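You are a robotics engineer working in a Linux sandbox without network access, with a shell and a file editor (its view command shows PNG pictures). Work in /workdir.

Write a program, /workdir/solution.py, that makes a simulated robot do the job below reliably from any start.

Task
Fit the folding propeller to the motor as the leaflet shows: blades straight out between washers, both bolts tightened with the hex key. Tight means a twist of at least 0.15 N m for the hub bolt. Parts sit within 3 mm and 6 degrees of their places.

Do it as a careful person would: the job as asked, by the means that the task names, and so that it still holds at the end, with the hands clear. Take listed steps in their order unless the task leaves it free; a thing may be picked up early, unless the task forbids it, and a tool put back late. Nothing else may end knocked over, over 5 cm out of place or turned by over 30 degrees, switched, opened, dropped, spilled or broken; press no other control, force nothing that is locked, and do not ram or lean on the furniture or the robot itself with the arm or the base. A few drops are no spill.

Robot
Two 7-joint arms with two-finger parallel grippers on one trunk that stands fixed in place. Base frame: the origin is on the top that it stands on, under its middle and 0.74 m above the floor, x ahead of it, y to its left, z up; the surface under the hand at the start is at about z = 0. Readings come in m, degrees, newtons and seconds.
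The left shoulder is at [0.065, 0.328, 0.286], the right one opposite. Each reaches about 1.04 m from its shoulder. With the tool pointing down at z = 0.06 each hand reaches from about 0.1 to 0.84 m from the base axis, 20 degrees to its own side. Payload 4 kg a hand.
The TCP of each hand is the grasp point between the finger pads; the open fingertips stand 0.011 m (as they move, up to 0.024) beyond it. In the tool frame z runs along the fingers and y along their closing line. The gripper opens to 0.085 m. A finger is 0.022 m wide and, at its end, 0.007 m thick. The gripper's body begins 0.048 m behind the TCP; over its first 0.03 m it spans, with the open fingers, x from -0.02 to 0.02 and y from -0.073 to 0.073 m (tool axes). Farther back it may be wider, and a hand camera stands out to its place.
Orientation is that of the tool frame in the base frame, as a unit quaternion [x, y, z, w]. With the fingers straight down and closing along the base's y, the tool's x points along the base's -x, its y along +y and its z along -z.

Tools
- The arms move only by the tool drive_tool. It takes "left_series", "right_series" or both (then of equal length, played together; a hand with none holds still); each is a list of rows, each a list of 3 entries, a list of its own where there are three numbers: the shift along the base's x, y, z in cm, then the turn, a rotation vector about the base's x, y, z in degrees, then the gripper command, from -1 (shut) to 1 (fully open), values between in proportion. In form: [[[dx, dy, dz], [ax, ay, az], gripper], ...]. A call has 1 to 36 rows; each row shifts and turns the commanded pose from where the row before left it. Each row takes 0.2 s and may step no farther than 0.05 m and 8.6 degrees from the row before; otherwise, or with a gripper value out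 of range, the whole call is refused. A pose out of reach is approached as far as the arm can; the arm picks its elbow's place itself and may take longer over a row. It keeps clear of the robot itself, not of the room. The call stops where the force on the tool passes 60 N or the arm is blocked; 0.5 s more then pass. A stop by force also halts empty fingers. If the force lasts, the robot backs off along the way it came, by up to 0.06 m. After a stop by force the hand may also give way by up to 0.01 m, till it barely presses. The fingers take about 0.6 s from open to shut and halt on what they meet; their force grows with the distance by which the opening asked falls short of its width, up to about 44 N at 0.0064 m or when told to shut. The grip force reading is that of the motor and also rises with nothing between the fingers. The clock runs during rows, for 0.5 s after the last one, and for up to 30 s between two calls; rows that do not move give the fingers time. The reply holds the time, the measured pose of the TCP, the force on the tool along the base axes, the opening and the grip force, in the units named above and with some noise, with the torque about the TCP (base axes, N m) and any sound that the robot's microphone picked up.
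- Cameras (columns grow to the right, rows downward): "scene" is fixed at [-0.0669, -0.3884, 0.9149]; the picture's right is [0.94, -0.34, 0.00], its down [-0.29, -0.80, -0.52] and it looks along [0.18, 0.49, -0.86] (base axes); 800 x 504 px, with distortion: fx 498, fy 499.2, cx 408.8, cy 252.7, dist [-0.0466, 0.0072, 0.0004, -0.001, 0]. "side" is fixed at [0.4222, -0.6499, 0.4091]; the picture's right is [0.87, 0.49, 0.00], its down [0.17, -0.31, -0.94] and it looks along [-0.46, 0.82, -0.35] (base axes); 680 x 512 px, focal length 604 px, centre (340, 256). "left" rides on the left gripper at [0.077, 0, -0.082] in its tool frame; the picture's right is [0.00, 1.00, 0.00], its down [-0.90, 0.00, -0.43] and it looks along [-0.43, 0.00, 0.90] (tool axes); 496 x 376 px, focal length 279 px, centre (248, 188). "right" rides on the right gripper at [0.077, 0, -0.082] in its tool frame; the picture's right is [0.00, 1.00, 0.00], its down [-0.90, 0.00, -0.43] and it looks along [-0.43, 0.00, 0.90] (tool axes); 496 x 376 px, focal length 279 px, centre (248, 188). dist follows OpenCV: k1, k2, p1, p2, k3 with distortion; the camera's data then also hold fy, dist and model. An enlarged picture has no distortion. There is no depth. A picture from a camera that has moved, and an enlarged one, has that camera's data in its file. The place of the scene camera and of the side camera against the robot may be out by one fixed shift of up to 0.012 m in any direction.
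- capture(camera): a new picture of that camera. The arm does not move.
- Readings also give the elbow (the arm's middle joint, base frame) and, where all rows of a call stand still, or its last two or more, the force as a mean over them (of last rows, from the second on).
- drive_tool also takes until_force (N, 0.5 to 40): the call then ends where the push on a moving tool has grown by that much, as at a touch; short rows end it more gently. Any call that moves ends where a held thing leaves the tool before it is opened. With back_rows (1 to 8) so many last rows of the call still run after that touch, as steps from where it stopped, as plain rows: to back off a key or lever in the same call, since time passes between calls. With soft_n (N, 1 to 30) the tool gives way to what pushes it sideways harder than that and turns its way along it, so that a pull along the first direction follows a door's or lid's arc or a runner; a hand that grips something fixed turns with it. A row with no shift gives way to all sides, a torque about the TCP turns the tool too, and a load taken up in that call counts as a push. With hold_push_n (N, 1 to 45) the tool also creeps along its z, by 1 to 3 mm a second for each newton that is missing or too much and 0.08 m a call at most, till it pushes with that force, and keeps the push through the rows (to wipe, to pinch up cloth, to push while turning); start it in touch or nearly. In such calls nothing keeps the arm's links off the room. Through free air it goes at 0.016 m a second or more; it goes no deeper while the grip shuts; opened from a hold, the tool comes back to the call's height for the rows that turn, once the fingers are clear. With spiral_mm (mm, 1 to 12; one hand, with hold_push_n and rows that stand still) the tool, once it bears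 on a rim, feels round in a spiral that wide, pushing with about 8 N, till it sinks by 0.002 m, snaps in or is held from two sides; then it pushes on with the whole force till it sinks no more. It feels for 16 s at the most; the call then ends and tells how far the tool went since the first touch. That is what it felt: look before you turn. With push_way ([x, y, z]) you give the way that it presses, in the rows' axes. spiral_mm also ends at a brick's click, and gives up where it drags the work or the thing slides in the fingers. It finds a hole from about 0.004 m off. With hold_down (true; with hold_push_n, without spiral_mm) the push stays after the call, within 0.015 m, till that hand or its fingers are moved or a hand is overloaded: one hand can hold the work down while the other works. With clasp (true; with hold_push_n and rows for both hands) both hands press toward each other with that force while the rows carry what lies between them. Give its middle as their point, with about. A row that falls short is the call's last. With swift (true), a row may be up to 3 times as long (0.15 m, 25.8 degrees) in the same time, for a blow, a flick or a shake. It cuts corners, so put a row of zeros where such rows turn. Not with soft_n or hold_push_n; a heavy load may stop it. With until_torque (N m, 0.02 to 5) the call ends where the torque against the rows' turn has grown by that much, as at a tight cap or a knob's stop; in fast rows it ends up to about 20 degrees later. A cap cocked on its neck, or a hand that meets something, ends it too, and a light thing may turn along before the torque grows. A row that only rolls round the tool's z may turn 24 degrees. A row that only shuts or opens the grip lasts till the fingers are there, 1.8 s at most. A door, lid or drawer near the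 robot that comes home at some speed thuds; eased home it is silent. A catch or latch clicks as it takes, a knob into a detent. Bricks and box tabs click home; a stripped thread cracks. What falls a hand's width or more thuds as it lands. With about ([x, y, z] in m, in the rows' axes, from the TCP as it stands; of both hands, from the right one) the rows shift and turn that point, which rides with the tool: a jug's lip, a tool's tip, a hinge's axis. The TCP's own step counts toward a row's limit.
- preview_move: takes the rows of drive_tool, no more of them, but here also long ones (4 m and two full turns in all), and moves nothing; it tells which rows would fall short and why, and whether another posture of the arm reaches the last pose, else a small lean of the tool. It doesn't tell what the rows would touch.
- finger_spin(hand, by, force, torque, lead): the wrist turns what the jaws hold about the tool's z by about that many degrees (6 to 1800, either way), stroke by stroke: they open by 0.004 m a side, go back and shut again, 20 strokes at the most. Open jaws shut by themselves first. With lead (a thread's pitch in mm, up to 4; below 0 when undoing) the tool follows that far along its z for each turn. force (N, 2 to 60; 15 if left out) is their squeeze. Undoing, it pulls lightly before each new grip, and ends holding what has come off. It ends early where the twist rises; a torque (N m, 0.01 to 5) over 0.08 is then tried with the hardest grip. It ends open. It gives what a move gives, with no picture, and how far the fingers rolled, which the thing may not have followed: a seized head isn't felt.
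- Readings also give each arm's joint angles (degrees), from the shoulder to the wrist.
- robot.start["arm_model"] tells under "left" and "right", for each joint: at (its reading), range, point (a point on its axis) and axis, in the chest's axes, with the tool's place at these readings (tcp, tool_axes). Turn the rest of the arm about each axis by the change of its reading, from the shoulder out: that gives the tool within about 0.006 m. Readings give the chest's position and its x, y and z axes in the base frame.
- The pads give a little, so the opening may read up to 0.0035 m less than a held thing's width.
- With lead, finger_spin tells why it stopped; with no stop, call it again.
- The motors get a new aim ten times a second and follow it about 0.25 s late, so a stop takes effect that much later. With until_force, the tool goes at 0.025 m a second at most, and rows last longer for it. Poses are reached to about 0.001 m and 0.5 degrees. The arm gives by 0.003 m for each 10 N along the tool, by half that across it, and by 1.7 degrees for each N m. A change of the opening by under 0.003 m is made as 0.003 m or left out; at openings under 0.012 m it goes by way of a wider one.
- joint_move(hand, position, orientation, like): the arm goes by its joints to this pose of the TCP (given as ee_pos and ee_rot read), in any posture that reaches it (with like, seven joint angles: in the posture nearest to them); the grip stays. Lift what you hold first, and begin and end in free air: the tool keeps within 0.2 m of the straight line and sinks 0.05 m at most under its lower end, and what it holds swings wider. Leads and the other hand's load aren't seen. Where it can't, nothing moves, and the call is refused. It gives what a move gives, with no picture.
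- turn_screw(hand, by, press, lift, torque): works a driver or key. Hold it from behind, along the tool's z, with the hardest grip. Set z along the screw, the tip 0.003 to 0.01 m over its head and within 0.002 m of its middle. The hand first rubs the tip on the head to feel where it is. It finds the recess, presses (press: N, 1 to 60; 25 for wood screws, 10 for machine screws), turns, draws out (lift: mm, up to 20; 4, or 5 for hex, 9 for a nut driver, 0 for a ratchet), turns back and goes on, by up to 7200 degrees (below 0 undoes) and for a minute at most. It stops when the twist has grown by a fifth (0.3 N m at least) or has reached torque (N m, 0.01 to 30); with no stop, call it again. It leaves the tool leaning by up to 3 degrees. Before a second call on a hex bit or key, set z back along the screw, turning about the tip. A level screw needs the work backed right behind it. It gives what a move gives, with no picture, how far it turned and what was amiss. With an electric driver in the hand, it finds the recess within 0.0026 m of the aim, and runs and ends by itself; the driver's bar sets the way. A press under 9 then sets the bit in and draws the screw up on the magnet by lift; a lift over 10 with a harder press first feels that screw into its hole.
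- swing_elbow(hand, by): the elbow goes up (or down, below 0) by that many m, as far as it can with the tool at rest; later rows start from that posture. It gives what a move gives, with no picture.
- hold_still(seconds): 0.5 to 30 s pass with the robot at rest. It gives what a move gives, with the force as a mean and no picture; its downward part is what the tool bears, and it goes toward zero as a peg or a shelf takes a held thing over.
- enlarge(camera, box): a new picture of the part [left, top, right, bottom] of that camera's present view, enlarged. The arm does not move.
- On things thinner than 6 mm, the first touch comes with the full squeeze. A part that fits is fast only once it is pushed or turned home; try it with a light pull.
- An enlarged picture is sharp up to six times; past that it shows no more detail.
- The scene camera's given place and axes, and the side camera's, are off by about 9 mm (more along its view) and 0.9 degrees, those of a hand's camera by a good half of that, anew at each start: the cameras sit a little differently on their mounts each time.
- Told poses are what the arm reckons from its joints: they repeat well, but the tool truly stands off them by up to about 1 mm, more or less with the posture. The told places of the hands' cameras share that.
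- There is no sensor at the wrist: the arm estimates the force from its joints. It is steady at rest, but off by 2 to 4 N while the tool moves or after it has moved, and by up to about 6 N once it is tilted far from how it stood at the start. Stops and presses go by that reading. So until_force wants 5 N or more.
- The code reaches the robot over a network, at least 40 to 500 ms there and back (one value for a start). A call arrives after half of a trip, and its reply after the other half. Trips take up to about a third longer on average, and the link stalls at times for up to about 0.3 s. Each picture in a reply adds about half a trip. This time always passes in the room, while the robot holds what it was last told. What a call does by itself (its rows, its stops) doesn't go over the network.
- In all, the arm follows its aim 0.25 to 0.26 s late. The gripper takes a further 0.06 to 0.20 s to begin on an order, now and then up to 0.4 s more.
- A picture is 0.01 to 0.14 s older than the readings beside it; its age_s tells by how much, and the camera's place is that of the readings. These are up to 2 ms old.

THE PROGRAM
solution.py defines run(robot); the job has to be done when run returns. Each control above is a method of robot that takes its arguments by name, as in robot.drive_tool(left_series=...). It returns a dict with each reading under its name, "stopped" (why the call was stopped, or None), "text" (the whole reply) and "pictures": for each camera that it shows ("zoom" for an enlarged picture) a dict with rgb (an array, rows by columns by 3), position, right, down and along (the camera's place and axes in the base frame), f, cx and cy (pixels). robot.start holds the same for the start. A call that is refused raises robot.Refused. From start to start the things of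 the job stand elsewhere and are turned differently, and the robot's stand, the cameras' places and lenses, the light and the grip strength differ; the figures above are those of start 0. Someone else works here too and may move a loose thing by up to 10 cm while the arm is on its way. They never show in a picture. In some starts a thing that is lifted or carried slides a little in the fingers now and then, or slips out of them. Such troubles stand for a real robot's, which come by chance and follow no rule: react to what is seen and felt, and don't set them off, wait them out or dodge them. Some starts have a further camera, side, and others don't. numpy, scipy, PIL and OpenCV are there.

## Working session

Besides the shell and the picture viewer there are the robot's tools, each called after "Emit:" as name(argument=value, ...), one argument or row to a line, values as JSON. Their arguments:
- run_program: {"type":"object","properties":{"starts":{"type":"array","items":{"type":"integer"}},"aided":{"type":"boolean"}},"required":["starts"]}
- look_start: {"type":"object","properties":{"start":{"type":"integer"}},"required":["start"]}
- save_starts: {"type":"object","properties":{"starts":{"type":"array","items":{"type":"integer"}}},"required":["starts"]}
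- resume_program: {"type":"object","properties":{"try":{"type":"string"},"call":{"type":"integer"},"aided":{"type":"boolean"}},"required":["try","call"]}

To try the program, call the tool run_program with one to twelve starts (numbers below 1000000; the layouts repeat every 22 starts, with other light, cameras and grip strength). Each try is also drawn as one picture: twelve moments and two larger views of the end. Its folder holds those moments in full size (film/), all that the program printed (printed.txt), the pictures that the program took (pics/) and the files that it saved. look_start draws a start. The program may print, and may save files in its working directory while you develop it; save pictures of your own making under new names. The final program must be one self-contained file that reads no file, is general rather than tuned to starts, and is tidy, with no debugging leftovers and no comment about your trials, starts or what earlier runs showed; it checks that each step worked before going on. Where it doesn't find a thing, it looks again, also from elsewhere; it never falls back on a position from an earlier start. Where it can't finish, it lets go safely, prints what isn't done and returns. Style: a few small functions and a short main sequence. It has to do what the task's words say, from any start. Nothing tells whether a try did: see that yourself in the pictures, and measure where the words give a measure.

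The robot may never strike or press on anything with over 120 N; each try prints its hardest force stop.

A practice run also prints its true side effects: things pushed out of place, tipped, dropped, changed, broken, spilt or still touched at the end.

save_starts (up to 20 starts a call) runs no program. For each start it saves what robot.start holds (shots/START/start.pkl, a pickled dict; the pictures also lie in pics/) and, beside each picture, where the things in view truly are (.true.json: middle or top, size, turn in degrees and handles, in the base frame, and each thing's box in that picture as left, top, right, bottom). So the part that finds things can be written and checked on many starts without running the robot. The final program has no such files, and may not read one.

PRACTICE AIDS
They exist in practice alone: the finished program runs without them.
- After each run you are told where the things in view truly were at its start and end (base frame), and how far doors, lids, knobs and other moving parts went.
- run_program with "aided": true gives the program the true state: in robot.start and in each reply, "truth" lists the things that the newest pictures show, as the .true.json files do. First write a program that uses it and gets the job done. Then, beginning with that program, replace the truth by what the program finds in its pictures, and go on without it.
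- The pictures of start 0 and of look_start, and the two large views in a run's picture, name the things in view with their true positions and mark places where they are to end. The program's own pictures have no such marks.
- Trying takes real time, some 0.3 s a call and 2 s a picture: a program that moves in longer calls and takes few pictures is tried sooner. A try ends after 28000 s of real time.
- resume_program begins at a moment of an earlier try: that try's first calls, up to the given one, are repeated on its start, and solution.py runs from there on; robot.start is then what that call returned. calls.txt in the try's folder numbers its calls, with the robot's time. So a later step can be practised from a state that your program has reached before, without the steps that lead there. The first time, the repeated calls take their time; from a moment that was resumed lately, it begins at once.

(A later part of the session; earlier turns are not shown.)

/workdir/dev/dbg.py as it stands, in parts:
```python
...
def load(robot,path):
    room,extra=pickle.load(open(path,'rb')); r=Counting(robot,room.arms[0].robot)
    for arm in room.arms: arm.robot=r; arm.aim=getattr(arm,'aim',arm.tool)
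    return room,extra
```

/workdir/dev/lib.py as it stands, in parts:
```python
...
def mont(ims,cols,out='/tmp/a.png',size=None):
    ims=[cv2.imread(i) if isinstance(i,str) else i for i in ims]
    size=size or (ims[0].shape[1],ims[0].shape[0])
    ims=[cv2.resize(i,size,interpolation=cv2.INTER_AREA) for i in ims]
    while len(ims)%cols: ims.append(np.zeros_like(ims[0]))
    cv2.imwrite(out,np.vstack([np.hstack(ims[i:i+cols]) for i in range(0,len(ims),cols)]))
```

```bash
cd /workdir/dev/src; cat g_finding.py h_handling.py i_key.py
```

```text
# ---------------------------------------------------------------- finding

LOOKOUTS = [[(190, 600, 480), (190, 130, 480)], [(300, 260, 480), (60, 560, 500), (70, 110, 520)]]    # for the left arm


def lookout(room, arm, place):
    """The best posture that has the arm's camera look down from a place, after its merit, or None."""
    space, options = Space(room, arm, 15), []
    for yaw, lean in product(range(0, 360, 45), (0, -12)):
        found = best_posture(space, [at(*place, yaw) @ pointing_down(25.6 + lean) @ at(*-arm.mount[:3, 3])], OPEN)
        if found:
            effort = abs(found[1] - arm.joints)[:6].max() / 60
            options.append((found[0] + lean / 4 - 6 * np.sqrt(np.sin(np.radians(yaw / 2))) - effort, found[1]))
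    return max(options, key=lambda option: option[0], default=None)


def look_from(room, arms, place):
    """Takes the camera of one of the arms to a place. Gives that arm, or None if none gets there."""
    options = [(found[0] + 3 * arm.busy, found[1], arm) for arm in arms if (found := lookout(room, arm, place))]
    if not options:
        return None
    _, posture, arm = max(options, key=lambda option: option[0])
    travel(room, arm, posture)
    return arm


FLAT = (6, 6, 0.2, 0.05, 0.05, 4)       # the doubt in the pose of a thing that lies on a known level


def blobs(view, colour, z):
    """The middles of the patches of a colour that are as large as a fingernail, taken to be at height z."""
    _, _, stats, middles = cv2.connectedComponentsWithStats(view.colours[colour].astype(np.uint8))
    points = [view.ground(middle, z) for middle in middles[1:]]
    return [p for p, area in zip(points, stats[1:, 4]) if 150 < area / view.scale(p) ** 2 < 4000]


def painted_things(room, views, shape, z=0.0):
    """The things of a painted shape that the views show on the table, the clearest first."""
    colour, marks = shape.paint[0]
    seeds, fits = [p for view in views for p in blobs(view, colour, marks[0, 2] + z)], []
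    for seed in filter(room.on_table, seeds):
        poses = [at(*seed, yaw) @ at(*-marks.mean(0)) for yaw in range(0, 360, 3)]
        if agreement(views, shape, np.array(poses)).max() > 0.65:
            score, T = best_painted(views, shape, poses, 3)
            fit = max((match(view, shape, [T], 5, FLAT) for view in views), key=lambda f: f.quality * min(f.seen, 100))
            if score > 0.75 and fit.quality > 0.6:
                fits.append((score + fit.quality, Thing(shape, fit.pose)))
    return [thing for _, thing in sorted(fits, key=lambda fit: -fit[0])]


def find_leaflet(room, views):
    """The leaflet stands behind the motor, on the side to which the tray has the key."""
    behind = at(*room.the(RIG).pose[:3, 3], heading(room.the(TRAY).pose[:, 0]))
    poses = [behind @ at(*DICE.uniform((40, -220, 0, -35), (320, 220, 0, 35))) for _ in range(20000)]
    score, T = best_painted(views, LEAFLET, poses, 14)
    print('leaflet',score)
    return [Thing(LEAFLET, T)] if score > 0.7 else []


def table_outline(views):
    """The corners of the green top, as far as the views show it."""
    pixels = [np.argwhere(cv2.erode(view.colours["green"], np.ones((7, 7))))[::7, ::-1] for view in views]
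    return cv2.convexHull(np.float32([view.ground(p, 0)[:2] for view, some in zip(views, pixels) for p in some]))


def spots(view, mask, size):
    """The pixels where something of about this size stands out from its ground, the plainest first."""
    span = size * view.scale(view.ground(view.centre, 0))
    odd = norm(view.rgb - cv2.medianBlur(view.rgb, 2 * int(1.2 * span) + 1).astype(np.float32), axis=2)
    odd = cv2.GaussianBlur(odd * (mask <= RIG_TOP), (0, 0), span / 4)
    peaks = np.argwhere((odd == cv2.dilate(odd, np.ones((int(span / 1.5),) * 2))) & (odd > 9))
    return sorted(peaks[:, ::-1], key=lambda p: -odd[p[1], p[0]])[:10]


def is_empty(view, sleeve):
    """An empty sleeve shows its black bore."""
    top = sleeve @ at(z=SLEEVE_TOP - TRAY_TOP)
    inside = view.brightness(put(top, np.vstack([circle(radius, 0) for radius in (1, 2, 3, 4)])))
    return np.percentile(inside, 20) < 0.65 * np.median(view.brightness(put(top, circle(12, 0))))


def likeness(view, shape, fit):
    """How surely a fit shows a washer or a bolt: both are lighter than the ground round them."""
    light, shade = (np.median(view.brightness(put(fit.pose, marks))) for _, marks in shape.paint)
    return min(fit.quality, 0.35 + 1.5 * (light / shade - 1)) * min(1, fit.seen / 30) + (light / shade - 1) / 4


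def lying_fit(view, shape, place, hidden):
    """The best fit among the poses in which a washer or a bolt may have come to rest about a place."""
    if shape is BOLT:
        trials = [(at(*place, yaw) @ pose((-10, 0, 6.5), (0, 90, 0)), (6, 6, 0.2, 0.05, 0.05, 10)) for yaw in ROUND]
    else:
        trials = [(at(*place, yaw) @ pose((0, 0, 5.6), (0, 22, 0)), (6, 6, 1, 5, 5, 1)) for yaw in ROUND[::3]]
        trials = [(at(*place), FLAT)] + trials
    fits = [match(view, shape, [T], 9, doubt, hidden) for T, doubt in trials]
    return max(fits, key=lambda fit: likeness(view, shape, fit) + 0.06 * (slant(fit.pose) < 3))


def small_things(room, view, shape):
    """The washers or bolts that an enlarged view shows, the clearest first."""
    seated, strays = [], []
    for seat in (room.the(TRAY).pose @ T for T in (PEGS if shape is WASHER else SLEEVES)):
        fit = match(view, shape, [seat], 3, FLAT)
        if fit.quality > 0.7 and fit.seen > 20 and (shape is WASHER or not is_empty(view, seat)):
            seated.append(Thing(shape, fit.pose))
    hidden = [solid for thing in room.things + seated for solid in thing.solids()]
    for pixel in spots(view, view.cover(view.hand + hidden), 30 if shape is WASHER else 18):
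        place = view.ground(pixel, 8)
        place[2] = room.level(place)
        if room.on_table(place):
            fit = lying_fit(view, shape, place, hidden)
            strays.append((likeness(view, shape, fit), Thing(shape, fit.pose)))
    print("   strays", shape.name, np.sort([s[0] for s in strays])[::-1][:4])
    return seated + [thing for sure, thing in sorted(strays, key=lambda stray: -stray[0]) if sure > 0.63]
# ---------------------------------------------------------------- handling


ROUND_FLAT = (6, 6, 0.2, 0.05, 0.05, 0.01)


def focus(thing):
    """The point and the radius that a close picture of a thing should take in."""
    top = thing.shape.boxes[:, 2].max() if thing.shape is not BLADE else ROOT_THICK
    return put(thing.pose, (0, 0, top)), {BLADE: 70, PLATE: 55, KEY: 55}.get(thing.shape, 28)


def look_again(arm, thing):
    """Measures a lying thing from close by. Tells whether it is still there."""
    doubt = ROUND_FLAT if thing.shape.spins is ROUND else FLAT
    fit = match(arm.zoom(*focus(thing)), thing.shape, [thing.pose], 8, doubt)
    if fit.quality > 0.55:
        thing.pose = fit.pose
    return fit.quality > 0.55


def pick(room, thing, stop):
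    arm, grip = stop.arm, stop.grasp
    arm.jaws(grip.width + 12)
    travel(room, arm, stop.posture)
    thing.pose = stop.pose
    if not look_again(arm, thing):
        raise Trouble(f"the {thing.shape.name} is not where it was")
    tool = thing.pose @ inv(grip.in_hand)
    arm.move(at(z=12) @ tool)
    if arm.move(tool, stride=3, until_force=8):
        arm.move(at(z=RISE) @ tool)
        raise Trouble(f"the fingers met something above the {thing.shape.name}")
    arm.jaws(0)
    arm.part, arm.in_hand = thing, inv(arm.tool) @ thing.pose
    print("picked", thing.shape.name, "gap", arm.gap, "err", step_between(arm.tool, tool).round(2))
    arm.move(at(z=RISE) @ tool)


def line_up(room, arm, goal, height):
    """Brings the held part to a height above its goal, by a picture that shows both it and the hub."""
    rig, part = room.the(RIG), arm.part
    in_rig = inv(rig.pose) @ goal
    arm.move(at(z=height) @ goal @ inv(arm.in_hand))
    view = arm.zoom(put(rig.pose, (0, 0, POST_TOP)), 55)
    part.pose = arm.tool @ arm.in_hand
    held = match(view, part.shape, [part.pose], 4, (2, 2, 0.5, 2, 2, 0.01 if part.shape.spins is ROUND else 2))
    part.pose = held.pose
    hidden = [solid for thing in room.things if thing is not rig and distance(thing.pose, rig.pose) < 100
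              for solid in thing.solids()]
    hub = match(view, RIG, [rig.pose], 4, (3, 3, 0.05, 0.01, 0.01, 0.3), hidden)
    print("line up", part.shape.name, "held", step_between(arm.tool @ arm.in_hand, held.pose).round(2), round(held.quality, 2),
          "hub", step_between(rig.pose, hub.pose).round(2), round(hub.quality, 2), hub.seen, "gap", arm.gap)
    if held.quality > 0.5:
        arm.in_hand = inv(arm.tool) @ held.pose
    if hub.quality > 0.5:
        rig.pose = hub.pose
    return rig.pose @ in_rig


def let_go(arm):
    arm.part.pose, arm.part = arm.tool @ arm.in_hand, None
    arm.jaws(arm.gap + 10)
    arm.move(at(z=RISE) @ arm.tool)


# ---------------------------------------------------------------- key work

SOCKET = 4.8        # depth of the hexagon in a bolt's head
PLAY = 8.0          # how far the key turns from the middle of the hexagon before it drives
TWIST = 0.45        # N m; three times what is asked, since the arm reads a twist only roughly
PECKS = [(0, 0)] + [tuple(p[:2]) for r in (1, 2, 3) for p in circle(0.9 * r, 0, corners=6 * r)]

Sweep = namedtuple("Sweep", "angle merit pose posture")     # pose: the key's at the start of a stroke


def widest_sweep(space, head, grip):
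    """The widest clockwise stroke that the hand can make with the key on a bolt's head, or None."""
    tools = [head @ at(yaw=-yaw) @ inv(grip.in_hand) for yaw in ROUND]
    free = [best_posture(space, [T], grip.width) is not None for T in tools]
    for angle in (180, 120, 60):
        sweeps = []
        for first in range(len(ROUND)):
            run = np.arange(first, first + angle // 15 + 2) % len(ROUND)
            poses = [at(z=RISE / 2) @ tools[first]] + [tools[i] for i in (*run[::2], run[-1])]
            found = all(free[i] for i in run) and best_posture(space, poses, grip.width)
            if found and found[0] > -7:
                sweeps.append(Sweep(angle, found[0], head @ at(yaw=-ROUND[first]), found[1]))
        if sweeps:
            return max(sweeps, key=lambda sweep: sweep.merit)
    return None


def plan_key(room, heads):
    """A stop at which to take the key, and the sweep for each of the heads (None where there is none)."""
    key, plans = room.the(KEY), []
    for arm, grip in product(room.arms, grasps(key)):
        space = Space(room, arm, without=key)
        stop = best_stop(space, KEY, key.pose, grip)
        if stop:
            plans.append((stop, [widest_sweep(space, head, grip) for head in heads]))

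    def merit(plan):
        return plan[0].merit + sum(sweep.merit - 900 / sweep.angle if sweep else -100 for sweep in plan[1])

    return max(plans, key=merit)


def held_pose(arm):
    return arm.tool @ arm.in_hand


def turn_rows(arm, axis, *marks):
    """Steps that take the key through marks of yaw and height about an upright axis."""
    now = inv(axis) @ arm.aim @ arm.in_hand
    yaw, z, tools = marks[0][0] + (heading(now[:, 0]) - marks[0][0] + 180) % 360 - 180, now[2, 3], [arm.aim]
    for next_yaw, next_z in marks:
        count = int(max(abs(next_yaw - yaw) / 8, abs(next_z - z) / 4)) + 1
        tools += [axis @ at(0, 0, *mark) @ inv(arm.in_hand) for mark in np.linspace((z, yaw), (next_z, next_yaw), count + 1)[1:]]
        yaw, z = next_yaw, next_z
    return [step_between(a, b) for a, b in zip(tools, tools[1:])]


def feel_down(arm, depth):
    """Lowers what the hand holds till it touches, by depth at most. Gives the height of its foot."""
    arm.move(at(z=-depth) @ arm.aim, stride=1.5, until_force=7)
    return held_pose(arm)[2, 3]
```

View /workdir/start0/pics/000_scene.png

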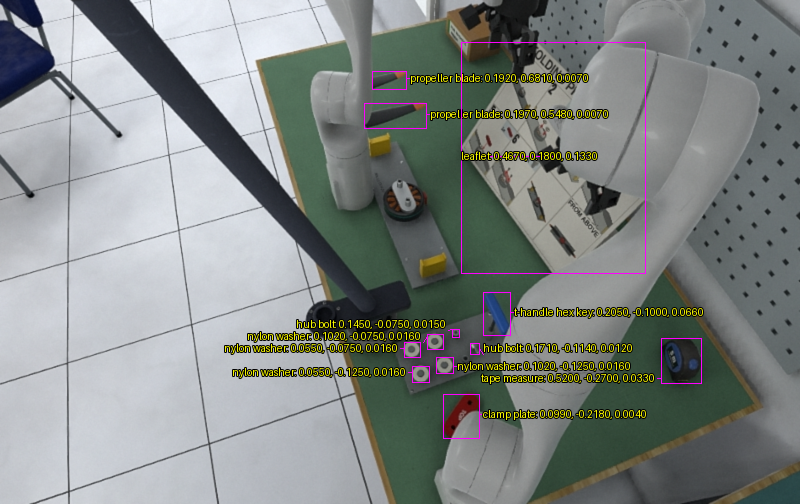

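```bash
cd /workdir; cat dev/fake.py dev/dbg.py dev/build.py dev/s4.py dev/lib.py dev/tr.py
```

```text
from sol import *
import tr
MOTOR={**{i:(155,250) for i in (0,2,5,6,10,14,15,17)},**{i:(155,-250) for i in (3,4,11)},**{i:(145,250) for i in (1,16,18)},**{i:(145,-250) for i in (7,12,13)},8:(195,-250),9:(195,-200),19:(195,200)}
class FakeRobot:
    def __init__(s,i): s.start=tr.start(i)
def things_of(T,layout):
    out=[]; seen=set()
    for t in T:
        c=1000*np.array(t['centre']); n=t['name']; y=t['yaw']
        if (n,tuple(c)) in seen: continue
        seen.add((n,tuple(c)))
        if n=='clamp plate': out.append(Thing(PLATE,at(c[0],c[1],0,y)))
        if n=='propeller blade': out.append(Thing(BLADE,at(c[0],c[1],0,y)@at(-109.5)))
        if n=='leaflet': out.append(Thing(LEAFLET,at(c[0],c[1],0,y+90)@at(-96.5)))
        if 'key' in n:
            out.append(Thing(KEY,at(c[0],c[1],5,y))); out.append(Thing(TRAY,at(c[0],c[1],0,y+90)))
        if n=='hub bolt':
            out.append(Thing(BOLT,at(c[0],c[1],5) if t['tilt']<45 else at(c[0],c[1],11.5,y+180)@pose(turn=(0,90,0))@at(z=-10)))
        if n=='nylon washer':
            out.append(Thing(WASHER,at(c[0],c[1],15) if t['tilt']<5 else at(*c,-11)@pose(turn=(0,22,0))@at(z=-1.25)))
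    out.append(Thing(RIG,at(*MOTOR[layout],0,90)))
    return out
def room_of(i):
    room=Room(FakeRobot(i)); T=tr.truth(i%22)+tr.truth(i%22+22)
    room.things=things_of(T,i%22); room.unknown=0; return room
def describe(stop):
    T=stop.pose@inv(stop.grasp.in_hand); tilt=np.degrees(np.arcsin(T[2,0]))
    return f"{stop.arm.side[0]} m{stop.merit:.1f} t{tilt:.0f} yaw{heading(np.cross(T[:3,1],(0,0,1))):.0f}"
Room.is_bare=lambda self,p: p[:,0].min()>20 and p[:,0].max()<370
"""Development hooks: overlays of every match, and a pickle of every view."""
import sol,os,pickle,time
from sol import *
np.set_printoptions(precision=2,suppress=True,linewidth=170)
N=[0]
def overlay(view,shape,T,mask=None,im=None,col=(0,0,255),k=2):
    if im is None: im=cv2.resize(view.rgb[...,::-1].copy(),None,fx=k,fy=k,interpolation=cv2.INTER_LINEAR)
    rows=model_edges(view,shape,T,view.cover([]) if mask is None else mask)
    for u,v in (view.project(put(T,rows[:,:3]))+.5)*k-.5: cv2.circle(im,(int(round(u)),int(round(v))),1,col,-1)
    return im
def slim(view): return dict(rgb=view.rgb,camera=view.camera.copy(),f=view.focal,cx=view.centre[0]+.5,cy=view.centre[1]+.5,hand=view.hand)
def unslim(d):
    v=View(d,d['camera']); v.hand=d['hand']; return v
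_match=sol.match
def match(view,shape,guesses,reach,doubt,hidden=()):
    fit=_match(view,shape,guesses,reach,doubt,hidden)
    if view.focal>300 or os.environ.get('ALLDBG'):
        os.makedirs('dbg',exist_ok=True); N[0]+=1
        im=overlay(view,shape,fit.pose,view.cover([*view.hand,*hidden]))
        cv2.putText(im,'%d %s q%.2f n%d'%(N[0],shape.name,fit.quality,fit.seen),(5,28),0,1,(0,255,255),2)
        name='dbg/%03d_%s'%(N[0],shape.name.replace(' ','_'))
        cv2.imwrite(name+'.jpg',im)
        pickle.dump(dict(view=slim(view),guesses=guesses,reach=reach,doubt=doubt,hidden=list(hidden),fit=tuple(fit),shape=shape.name),open(name+'.pkl','wb'))
    return fit
def hook(): sol.match=match
import copyreg
SH={s.name:s for s in vars(sol).values() if isinstance(s,Shape)}
def shape_named(n): return SH[n]
copyreg.pickle(Shape,lambda s:(shape_named,(s.name,)))
copyreg.pickle(View,lambda v:(unslim,(slim(v),)))
class Counting:
    """Counts calls so that a checkpoint knows where to resume."""
    def __init__(s,robot,n=0): s.r=robot; s.n=n; s.start=robot.start; s.Refused=robot.Refused; s.last=None
    def __getattr__(s,name):
        if name.startswith('__'): raise AttributeError(name)
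        f=getattr(s.r,name)
        def g(**k):
            s.n+=1; s.last=f(**k); return s.last
        return g
    def __reduce__(s): return (int,(s.n,))
def save(room,tag,**extra):
    pickle.dump((room,extra),open(f'state_{tag}.pkl','wb')); print('checkpoint',tag,'call',room.arms[0].robot.n)
def load(robot,path):
    room,extra=pickle.load(open(path,'rb')); r=Counting(robot,room.arms[0].robot)
    for arm in room.arms: arm.robot=r; arm.aim=getattr(arm,'aim',arm.tool)
    return room,extra
import glob
s=''.join(open(f).read() for f in sorted(glob.glob('/workdir/dev/src/*.py')))
open('/workdir/dev/sol.py','w').write(s.rstrip('\n')+'\n')
import sys; sys.path.insert(0,'/workdir/dev')
from dbg import *
from fake import *
import lib,glob
ims=[]
for f in sys.argv[1:]:
    d=pickle.load(open(f+'/survey.pkl','rb')); L=int(f.split('start')[1])%22; true=things_of(d['T'],L)
    room=Room(FakeRobot(L)); V=[v for t,s,v in d['V'] if t=='wide']; t0=time.time()
    for v in V: v.hand=v.hand+room.robot_solids()
    room.table=table_outline(V)
    room.add(painted_things(room,V,RIG)[:1]); room.add(painted_things(room,V,TRAY)[:1]); room.add(painted_things(room,V,KEY,TRAY_TOP)[:1])
    if room.every(RIG) and room.every(TRAY): room.add(find_leaflet(room,V))
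    for sh in (BLADE,PLATE): room.add(painted_things(room,V,sh))
    t1=time.time(); tr_=room.the(TRAY); tr_.pose=sol.match(d['V'][-1][2],TRAY,[tr_.pose],5,FLAT).pose; d['V'][-1][2].hand+=room.robot_solids()
    for sh in (WASHER,BOLT): room.add(small_things(room,d['V'][-1][2],sh))
    o=[]
    for t in room.things:
        c=[k for k in true if k.shape is t.shape]
        if not c: o.append(t.shape.name+str(t.pose[:2,3].round())); continue
        k=min(c,key=lambda k:norm(k.middle()-t.middle())); e=norm(k.middle()-t.middle()); ax=2 if t.shape is BOLT and slant(t.pose)>45 else 0
        a=(heading(t.pose[:,ax])-heading(k.pose[:,ax])+90)%180-90
        o.append('%s %.1f'%(t.shape.name[:4],e)+(' %+.1f°'%a if ax or t.shape.spins is not ROUND else ''))
    print(L,'%.0f+%.0fs'%(t1-t0,time.time()-t1),'OK ' if [len(room.every(s)) for s in (RIG,TRAY,KEY,LEAFLET,BLADE,PLATE,WASHER,BOLT)]==[1,1,1,1,2,1,4,2] else 'BAD',', '.join(o))
    for _,_,v in d['V']:
        im=v.rgb[...,::-1].copy()
        for t in room.things:
            for s in t.solids(): cv2.polylines(im,[cv2.convexHull(v.project(s).clip(-3000,3000).astype(np.int32))],True,(255,0,255),1)
        im[v.cover(v.hand,5)>0]//=2; ims.append(im)
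lib.mont(ims[:20],5,size=(396,300))
import numpy as np, cv2, json, glob, pickle, os
from scipy.spatial.transform import Rotation as Rot
DOWN=np.diag([-1.,1,-1])
def rz(a): return Rot.from_euler('z',a,degrees=True).as_matrix()
def ry(a): return Rot.from_euler('y',a,degrees=True).as_matrix()
def rx(a): return Rot.from_euler('x',a,degrees=True).as_matrix()
def tool(yaw,tilt=0):
    """yaw 0: camera on the -x side. tilt>0 raises the camera side."""
    return rz(yaw)@ry(tilt)@DOWN
class H:
    def __init__(s,robot,side):
        s.r=robot; s.side=side; s.st=robot.start; s.grip=1
    def upd(s,r):
        if s.side+'_ee_pos' in r: s.st=r
        if r['stopped']: print('STOPPED',r['stopped'])
        return r
    @property
    def p(s): return np.array(s.st[s.side+'_ee_pos'])
    @property
    def R(s): return Rot.from_quat(s.st[s.side+'_ee_rot']).as_matrix()
    @property
    def q(s): return np.array(s.st[s.side+'_joint angles'])
    @property
    def gap(s): return s.st[s.side+'_finger_gap']
    @property
    def F(s): return np.array(s.st[s.side+'_ft_force'])
    def go(s,p,R=None,grip=None,step=0.03,**k):
        if grip is not None: s.grip=grip
        d=np.array(p)-s.p
        w=np.zeros(3) if R is None else Rot.from_matrix(R@s.R.T).as_rotvec(degrees=True)
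        n=int(max(np.linalg.norm(d)/step,np.linalg.norm(w)/8,0))+1
        rows=[[list(d*100/n),list(w/n),s.grip]]*n
        for i in range(0,n,36):
            r=s.upd(s.r.drive_tool(**{s.side+'_series':rows[i:i+36]},**k))
        return r
    def jaw(s,g):
        s.grip=g
        return s.upd(s.r.drive_tool(**{s.side+'_series':[[[0,0,0],[0,0,0],g]]}))
    def jm(s,p,R,like=None):
        k={} if like is None else {'like':list(map(float,like))}
        return s.upd(s.r.joint_move(hand=s.side,position=list(map(float,p)),orientation=list(Rot.from_matrix(R).as_quat()),**k))
    def zoom(s,P,radius,cam=None):
        pic=s.r.capture(camera=cam or s.side)['pictures'][cam or s.side]
        return zoom(s.r,cam or s.side,pic,P,radius)
def proj(pic,P):
    d=np.asarray(P)-np.array(pic['position'])
    z=d@np.array(pic['along']); x=d@np.array(pic['right'])/z; y=d@np.array(pic['down'])/z
    if 'dist' in pic:
        k1,k2,p1,p2,k3=pic['dist']; r2=x*x+y*y; k=1+k1*r2+k2*r2*r2+k3*r2**3
        x,y=x*k+2*p1*x*y+p2*(r2+2*x*x), y*k+p1*(r2+2*y*y)+2*p2*x*y
    return np.stack([pic['f']*x+pic['cx'],pic.get('fy',pic['f'])*y+pic['cy']],-1)
def zoom(robot,cam,pic,P,radius):
    u,v=proj(pic,P); z=(np.array(P)-pic['position'])@pic['along']; h=radius*pic['f']/z
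    Hh,W=pic['rgb'].shape[:2]; w=h*W/Hh
    u=np.clip(u,w,W-w); v=np.clip(v,h,Hh-h)
    return robot.enlarge(camera=cam,box=[max(0,float(u-w)),max(0,float(v-h)),min(W,float(u+w)),min(Hh,float(v+h))])['pictures']['zoom']
def load(path):
    p=json.load(open(path[:-4]+'.json')); p={k:(np.array(v) if isinstance(v,list) else v) for k,v in p.items()}
    p['rgb']=cv2.imread(path)[...,::-1].copy(); return p
def ray(pic,u,v):
    return np.array(pic['along'])+(u-pic['cx'])/pic['f']*np.array(pic['right'])+(v-pic['cy'])/pic['f']*np.array(pic['down'])
def onz(pic,u,v,z):
    d=ray(pic,u,v); return np.array(pic['position'])+d*(z-pic['position'][2])/d[2]
def last(): return sorted(glob.glob('/workdir/runs/*'),key=lambda s:int(os.path.basename(s).split('_')[0]))[-1]
def mont(ims,cols,out='/tmp/a.png',size=None):
    ims=[cv2.imread(i) if isinstance(i,str) else i for i in ims]
    size=size or (ims[0].shape[1],ims[0].shape[0])
    ims=[cv2.resize(i,size,interpolation=cv2.INTER_AREA) for i in ims]
    while len(ims)%cols: ims.append(np.zeros_like(ims[0]))
    cv2.imwrite(out,np.vstack([np.hstack(ims[i:i+cols]) for i in range(0,len(ims),cols)]))
import json,glob,pickle
def truth(i):
    T={}
    for f in glob.glob(f'/workdir/shots/{i}/pics/*.true.json'):
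        for t in json.load(open(f))['things']:
            T[(t['name'],tuple(t['centre']))]=t
    return [T[k] for k in sorted(T)]
def start(i): return pickle.load(open(f'/workdir/shots/{i}/start.pkl','rb'))
```

```bash
cd /workdir; cat runs/021_start9/solution.py; echo ------; cat runs/016_start9/solution.py; echo -----; cat runs/025_start11/solution.py; cat dev/p1.py
```

```text
import sys,os; os.environ['OMP_NUM_THREADS']='1'; sys.path.insert(0,'/workdir/dev')
from fake import *
import dbg; dbg.hook()
import sol,pickle,time
def true(robot,name): return [(t['centre'],t['yaw'],t['tilt']) for t in robot.last.get('truth',[]) if name in t['name']]
def run(robot):
    room,ex=dbg.load(robot,'/workdir/runs/019_start9/state_key.pkl'); K0=ex['K0']
    arm=room.arms[0]; robot=arm.robot; key=room.the(KEY); plate=room.the(PLATE)
    sw=widest_sweep(Space(room,arm,without=key),K0,Grasp(arm.in_hand,18,0)); print(sw.angle,sw.merit,heading((inv(K0)@sw.pose)[:,0]))
    arm.move(at(z=30)@arm.aim); travel(room,arm,sw.posture)
    axis=sw.pose.copy(); axis[2,3]=0; A=sw.angle
    mid=axis.copy(); mid[:2,3]=plate.pose[:2,3]
    arm.move(mid@at(z=100)@inv(arm.in_hand));arm.move(mid@at(z=80)@inv(arm.in_hand)); z0=feel_down(arm,9); print('plate top',z0)
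    arm.move(mid@at(z=95)@inv(arm.in_hand))
    top=z0+13; peck=0
    for k in range(24):
        aim=axis@at(*PECKS[peck])
        arm.move(aim@at(z=top+2)@inv(arm.in_hand)); r0=(inv(aim)@held_pose(arm))[:2,3]
        z=feel_down(arm,8.5); r1=(inv(axis)@held_pose(arm))[:2,3]; m0=arm.moment[2]
        s='peck %d resid %s d %.1f at %s'%(peck,r0,top-z,r1)
        if top-z<0.6: peck+=1; print(s); continue
        inside=top-z>3
        st=arm.drive(turn_rows(arm,aim,(-A-PLAY,z+.3 if inside else z-2.2)),until_torque=TWIST); yaw=heading((inv(axis)@held_pose(arm))[:,0]); yaw-=360*(yaw>20)
        s+=' yaw %.0f M %.2f->%.2f %s'%(yaw,m0,arm.moment[2],'STOP' if st else '')
        if st: print(s); break
        if not inside: z=feel_down(arm,4); s+=' then d %.1f'%(top-z); inside=top-z>3
        if inside: top=z+SOCKET-A/360*PITCH; axis=axis@at(*(r1/2)); peck=0
        else: peck+=1
        print(s,'top %.1f'%(top-z0))
        arm.drive(turn_rows(arm,axis,(-A,z+.3),(-A,top+3),(0,top+3)))
    dbg.save(room,'tight',axis=axis,z=z,yaw=yaw)
    for d in (0,-3,-3,-3,3,3,3,3,3,3,3):
        yaw+=d; arm.drive(turn_rows(arm,axis,(yaw,z+.3))); m=arm.moment[2]; arm.call('hold_still',seconds=.5)
        print('yaw %.1f got %.1f'%(yaw,heading((inv(axis)@held_pose(arm))[:,0])),m,arm.moment,'gap',arm.gap)
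    print(robot.last['text'][:600])
    arm.zoom(K0[:3,3],25); print(true(robot,'bolt'),true(robot,'key'))
------
import sys,os; os.environ['OMP_NUM_THREADS']='1'; sys.path.insert(0,'/workdir/dev')
from fake import *
import dbg; dbg.hook()
import sol,pickle
def true(robot,name): return [(t['centre'],t['yaw'],t['tilt']) for t in robot.last.get('truth',[]) if name in t['name']]
def run(robot):
    room,ex=dbg.load(robot,'/workdir/runs/015_start9/state_6.pkl'); done=ex['done']
    rig=room.the(RIG); arm=room.arms[0]; robot=arm.robot
    p0=arm.tool.copy(); cmd=np.zeros(6)
    for s in [(0,0,0)]*3+[(1,0,0)]*3+[(0,0,0),(0,.3,0),(0,.3,0),(0,.3,0),(0,0,5),(0,0,0),(-10,0,0),(0,0,0)]:
        arm.drive([np.r_[s,0,0,0]]); cmd[:3]+=s; print(s,step_between(p0,arm.tool)-cmd)
    for _ in range(2): arm.call('hold_still',seconds=1); print('hold',step_between(p0,arm.tool)-cmd)
    plate=room.the(PLATE); plate.pose[2,3]=67
    for x in (POST,-POST):
        thing=[t for t in room.every(BOLT) if t not in done][0]; done.append(thing)
        goal=plate.pose@at(x,0,2)
        a,b=plan_move(room,thing,goal); arm=a.arm; print(describe(a),describe(b),b.pose[:3,3])
        pick(room,thing,a); travel(room,arm,b.posture)
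        g=inv(plate.pose)@b.pose
        arm.move(at(z=14)@b.pose@inv(arm.in_hand))
        thing.pose=arm.tool@arm.in_hand
        view=arm.zoom(put(plate.pose,(x/2,0,8)),40)
        held=sol.match(view,BOLT,[thing.pose],4,(2,2,.5,2,2,.01)); print('held',held.quality,step_between(thing.pose,held.pose))
        if held.quality>.5: arm.in_hand=inv(arm.tool)@held.pose
        pl=sol.match(view,PLATE,[plate.pose],4,(3,3,.05,.01,.01,1),BOLT.placed(held.pose)); print('plate',pl.quality,step_between(plate.pose,pl.pose))
        plate.pose=pl.pose; tool=plate.pose@g@inv(arm.in_hand)
        arm.move(at(z=8)@tool)
        print(bool(arm.move(at(z=-6)@tool,stride=1.5,until_force=5)),'tip z',(arm.tool@arm.in_hand)[2,3],arm.force,'resid',step_between(arm.tool,tool))
        dbg.save(room,'bolt_in%d'%(x>0),done=done)
        let_go(arm)
        fit=sol.match(arm.zoom(*focus(thing)),BOLT,[thing.pose],3,(3,3,1,3,3,.01))
        print('seen',fit.quality,step_between(plate.pose@g,fit.pose),true(robot,'bolt'))
        dbg.save(room,'bolt%d'%(x>0),done=done)
-----
import sys,os; os.environ['OMP_NUM_THREADS']='1'; sys.path.insert(0,'/workdir/dev')
from fake import *
import dbg; dbg.hook()
import sol,pickle,time
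def run(robot):
    robot=dbg.Counting(robot); room=Room(robot); T=list(robot.start['truth']); V=[]; Q=[]
    for arm in room.arms: arm.move(at(z=max(0,400-arm.tool[2,3]))@arm.tool,stride=30)
    for arm in room.arms:
        arm.calibrate(); arm.jaws(OPEN)
    for arm,sg in zip(room.arms,(1,-1)):
        for p in LOOKOUTS[0]:
            if not look_from(room,[arm],np.array(p)*(1,sg,1)): print('no look',p); continue
            V.append(('wide',arm.side,arm.snap())); T+=robot.last['truth']; Q.append([a.joints for a in room.arms])
    room.things=things_of(T,0)[:-1]; room.unknown=130
    if not room.every(LEAFLET): print('no leaflet in truth')
    tray=room.the(TRAY).pose
    arm=look_from(room,room.arms,put(tray,(-85,0,300)))
    if arm:
        V.append(('tray',arm.side,arm.zoom(put(tray,(-85,0,10)),110))); T+=robot.last['truth']; Q.append([a.joints for a in room.arms])
    pickle.dump(dict(V=V,T=T,Q=Q,start=robot.start,mounts=[(a.told_mount,a.mount) for a in room.arms]),open('survey.pkl','wb'))
    print(robot.n,[v[0] for v in V])
from fake import *
import time,sys
for i in map(int,sys.argv[1:]):
    room=room_of(i); rig=room.the(RIG).pose
    print('layout',i,[ (s.name,len(room.every(s))) for s in (WASHER,BLADE,PLATE,BOLT,LEAFLET)])
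    z=BAR_TOP; goals=[]
    for shape,th in ((WASHER,WASHER_THICK),(BLADE,ROOT_THICK),(WASHER,WASHER_THICK)):
        goals+=[(shape,rig@at(yaw=a)@at(POST,0,z+3*(shape is WASHER))) for a in (0,180)]; z+=th
    goals+=[(PLATE,rig@at(z=z))]+[(BOLT,rig@at(x,0,70)) for x in (POST,-POST)]
    done=[]
    for shape,goal in goals:
        t=time.time(); free=[t for t in room.every(shape) if t not in done]
        if not free: print('  missing',shape.name); continue
        thing=free[0]
        try: plan=plan_move(room,thing,goal)
        except Trouble: plan=None
        print('  ',shape.name,thing.pose[:3,3].round(),'%.0f'%slant(thing.pose),'->',goal[:2,3].round(),plan and [describe(s) for s in plan],plan and distance(plan[1].pose,goal)>1 and plan[1].pose[:2,3].round(),'%.1fs'%(time.time()-t))
        thing.pose=goal; done.append(thing)
```

```bash
cd /workdir/dev; cat > /tmp/v.py <<'E'
import sys; sys.path.insert(0,'/workdir/dev')
from dbg import *
import lib
ims=[]
for f in ['024_start0','024_start1','024_start2','024_start3','025_start13','025_start16']:
    d=pickle.load(open('/workdir/runs/'+f+'/survey.pkl','rb')); v=d['V'][-1][2]; ims.append(v.rgb[...,::-1].copy())
lib.mont(ims,3,size=(660,500))
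E
python3 /tmp/v.py; python3 build.py; time python3 p1.py 0 1 2 3 2>&1 | cut -c1-150
```

```text
layout 0 [('washer', 4), ('blade', 2), ('clamp plate', 1), ('bolt', 2), ('leaflet', 1)]
   washer [  55. -125.   15.] 0 -> [155. 277.] ['r m-1.6 t25 yaw60', 'r m-0.7 t25 yaw-90'] False 0.3s
   washer [ 55. -75.  15.] 0 -> [155. 223.] ['l m-1.2 t25 yaw-45', 'l m-3.9 t25 yaw-60'] False 0.4s
   blade [ 83. 670.   0.] 0 -> [155. 277.] ['l m-6.3 t45 yaw-174', 'l m-5.7 t45 yaw-90'] False 0.3s
   blade [ 88. 540.   0.] 0 -> [155. 223.] ['l m-4.6 t25 yaw4', 'l m-4.1 t25 yaw-90'] False 0.4s
   washer [ 102. -125.   15.] 0 -> [155. 277.] ['r m-1.1 t25 yaw75', 'r m-0.6 t25 yaw-90'] False 0.2s
   washer [102. -75.  15.] 0 -> [155. 223.] ['l m-0.3 t25 yaw-45', 'l m-3.6 t25 yaw-60'] False 0.5s
   clamp plate [  99. -218.    0.] 0 -> [155. 250.] ['r m-5.3 t35 yaw34', 'r m-1.5 t35 yaw-90'] False 0.2s
   bolt [145. -75.   5.] 0 -> [155. 277.] ['r m-0.6 t25 yaw105', 'r m-0.3 t25 yaw-90'] False 0.3s
   bolt [ 172. -124.   11.] 90 -> [155. 223.] None None 1.8s
layout 1 [('washer', 4), ('blade', 2), ('clamp plate', 1), ('bolt', 2), ('leaflet', 0)]
   washer [198. 575.  15.] 0 -> [145. 277.] ['r m-3.9 t45 yaw-90', 'r m-3.4 t45 yaw-75'] False 1.1s
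   washer [198. 625.  15.] 0 -> [145. 223.] ['l m-1.1 t25 yaw120', 'l m-4.2 t25 yaw-60'] False 0.3s
   blade [289. -49.   0.] 0 -> [145. 277.] ['r m-2.3 t35 yaw-17', 'r m-2.0 t35 yaw-90'] False 0.1s
   blade [  96. -134.    0.] 0 -> [145. 223.] ['l m-0.7 t25 yaw-12', 'l m-4.9 t25 yaw-90'] False 0.1s
   washer [245. 575.  15.] 0 -> [145. 277.] ['r m-3.6 t45 yaw-105', 'r m-3.2 t45 yaw-75'] False 0.9s
   washer [245. 625.  15.] 0 -> [145. 223.] ['l m-0.0 t25 yaw120', 'l m-3.7 t25 yaw-60'] False 0.3s
   clamp plate [262. 170.   0.] 0 -> [145. 250.] ['r m-0.9 t25 yaw-158', 'r m-0.0 t25 yaw-90'] False 0.0s
   bolt [145. 571.  11.] 90 -> [145. 277.] None None 2.5s
   bolt [166. 599.  11.] 90 -> [145. 223.] None None 1.5s
layout 2 [('washer', 4), ('blade', 2), ('clamp plate', 1), ('bolt', 2), ('leaflet', 1)]
   washer [  55. -125.   15.] 0 -> [155. 277.] ['r m-1.6 t25 yaw60', 'r m-0.7 t25 yaw-90'] False 0.6s
   washer [ 55. -75.  15.] 0 -> [155. 223.] ['l m-1.3 t25 yaw-45', 'l m-3.9 t25 yaw-60'] False 0.3s
   blade [ 35. 662.   0.] 0 -> [155. 277.] ['l m-5.5 t35 yaw-156', 'l m-10.1 t35 yaw-90'] False 0.5s
   blade [135. 572.   0.] 0 -> [155. 223.] ['l m-18.5 t-30 yaw146', 'l m-13.8 t-30 yaw90'] False 0.9s
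   washer [ 102. -125.   15.] 0 -> [155. 277.] ['r m-0.7 t25 yaw60', 'r m-0.6 t25 yaw-90'] False 0.2s
   washer [122. -71.  11.] 22 -> [155. 223.] ['l m-2.5 t14 yaw-177', 'l m-3.3 t35 yaw-60'] False 0.7s
   clamp plate [ 32. 178.   0.] 0 -> [155. 250.] ['r m-0.9 t25 yaw-33', 'r m-0.0 t25 yaw-90'] False 0.1s
   bolt [ 145. -125.    5.] 0 -> [155. 277.] ['r m-1.6 t25 yaw120', 'r m-0.3 t25 yaw-90'] False 0.7s
   bolt [172. -68.  11.] 90 -> [155. 223.] None None 2.3s
layout 3 [('washer', 4), ('blade', 2), ('clamp plate', 1), ('bolt', 2), ('leaflet', 1)]
   washer [  55. -625.   15.] 0 -> [ 155. -223.] ['r m-1.1 t25 yaw-120', 'r m-3.9 t25 yaw60'] False 0.6s
   washer [  55. -575.   15.] 0 -> [ 155. -277.] ['r m-2.2 t35 yaw-120', 'r m-5.5 t35 yaw30'] False 1.2s
   blade [170. 138.   0.] 0 -> [ 155. -223.] ['r m-0.9 t25 yaw47', 'r m-4.1 t25 yaw90'] False 0.1s
   blade [155.  55.   0.] 0 -> [ 155. -277.] ['l m-8.4 t-0 yaw-33', 'l m-6.6 t-0 yaw-110'] False 0.8s
   washer [ 102. -625.   15.] 0 -> [ 155. -223.] ['r m-0.3 t25 yaw-45', 'r m-3.6 t25 yaw60'] False 0.7s
   washer [ 102. -575.   15.] 0 -> [ 155. -277.] ['r m-2.2 t35 yaw-120', 'r m-5.6 t35 yaw30'] False 1.6s
   clamp plate [  56. -119.    0.] 0 -> [ 155. -250.] ['l m-3.7 t25 yaw-58', 'l m-0.0 t25 yaw90'] False 0.1s
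   bolt [ 145. -575.    5.] 0 -> [ 155. -223.] ['r m-0.3 t25 yaw-120', 'r m-2.7 t25 yaw45'] False 0.5s
   bolt [ 174. -628.   11.] 90 -> [ 155. -277.] None None 3.9s
real	0m28.991s
user	0m23.417s
sys	0m0.250s
```

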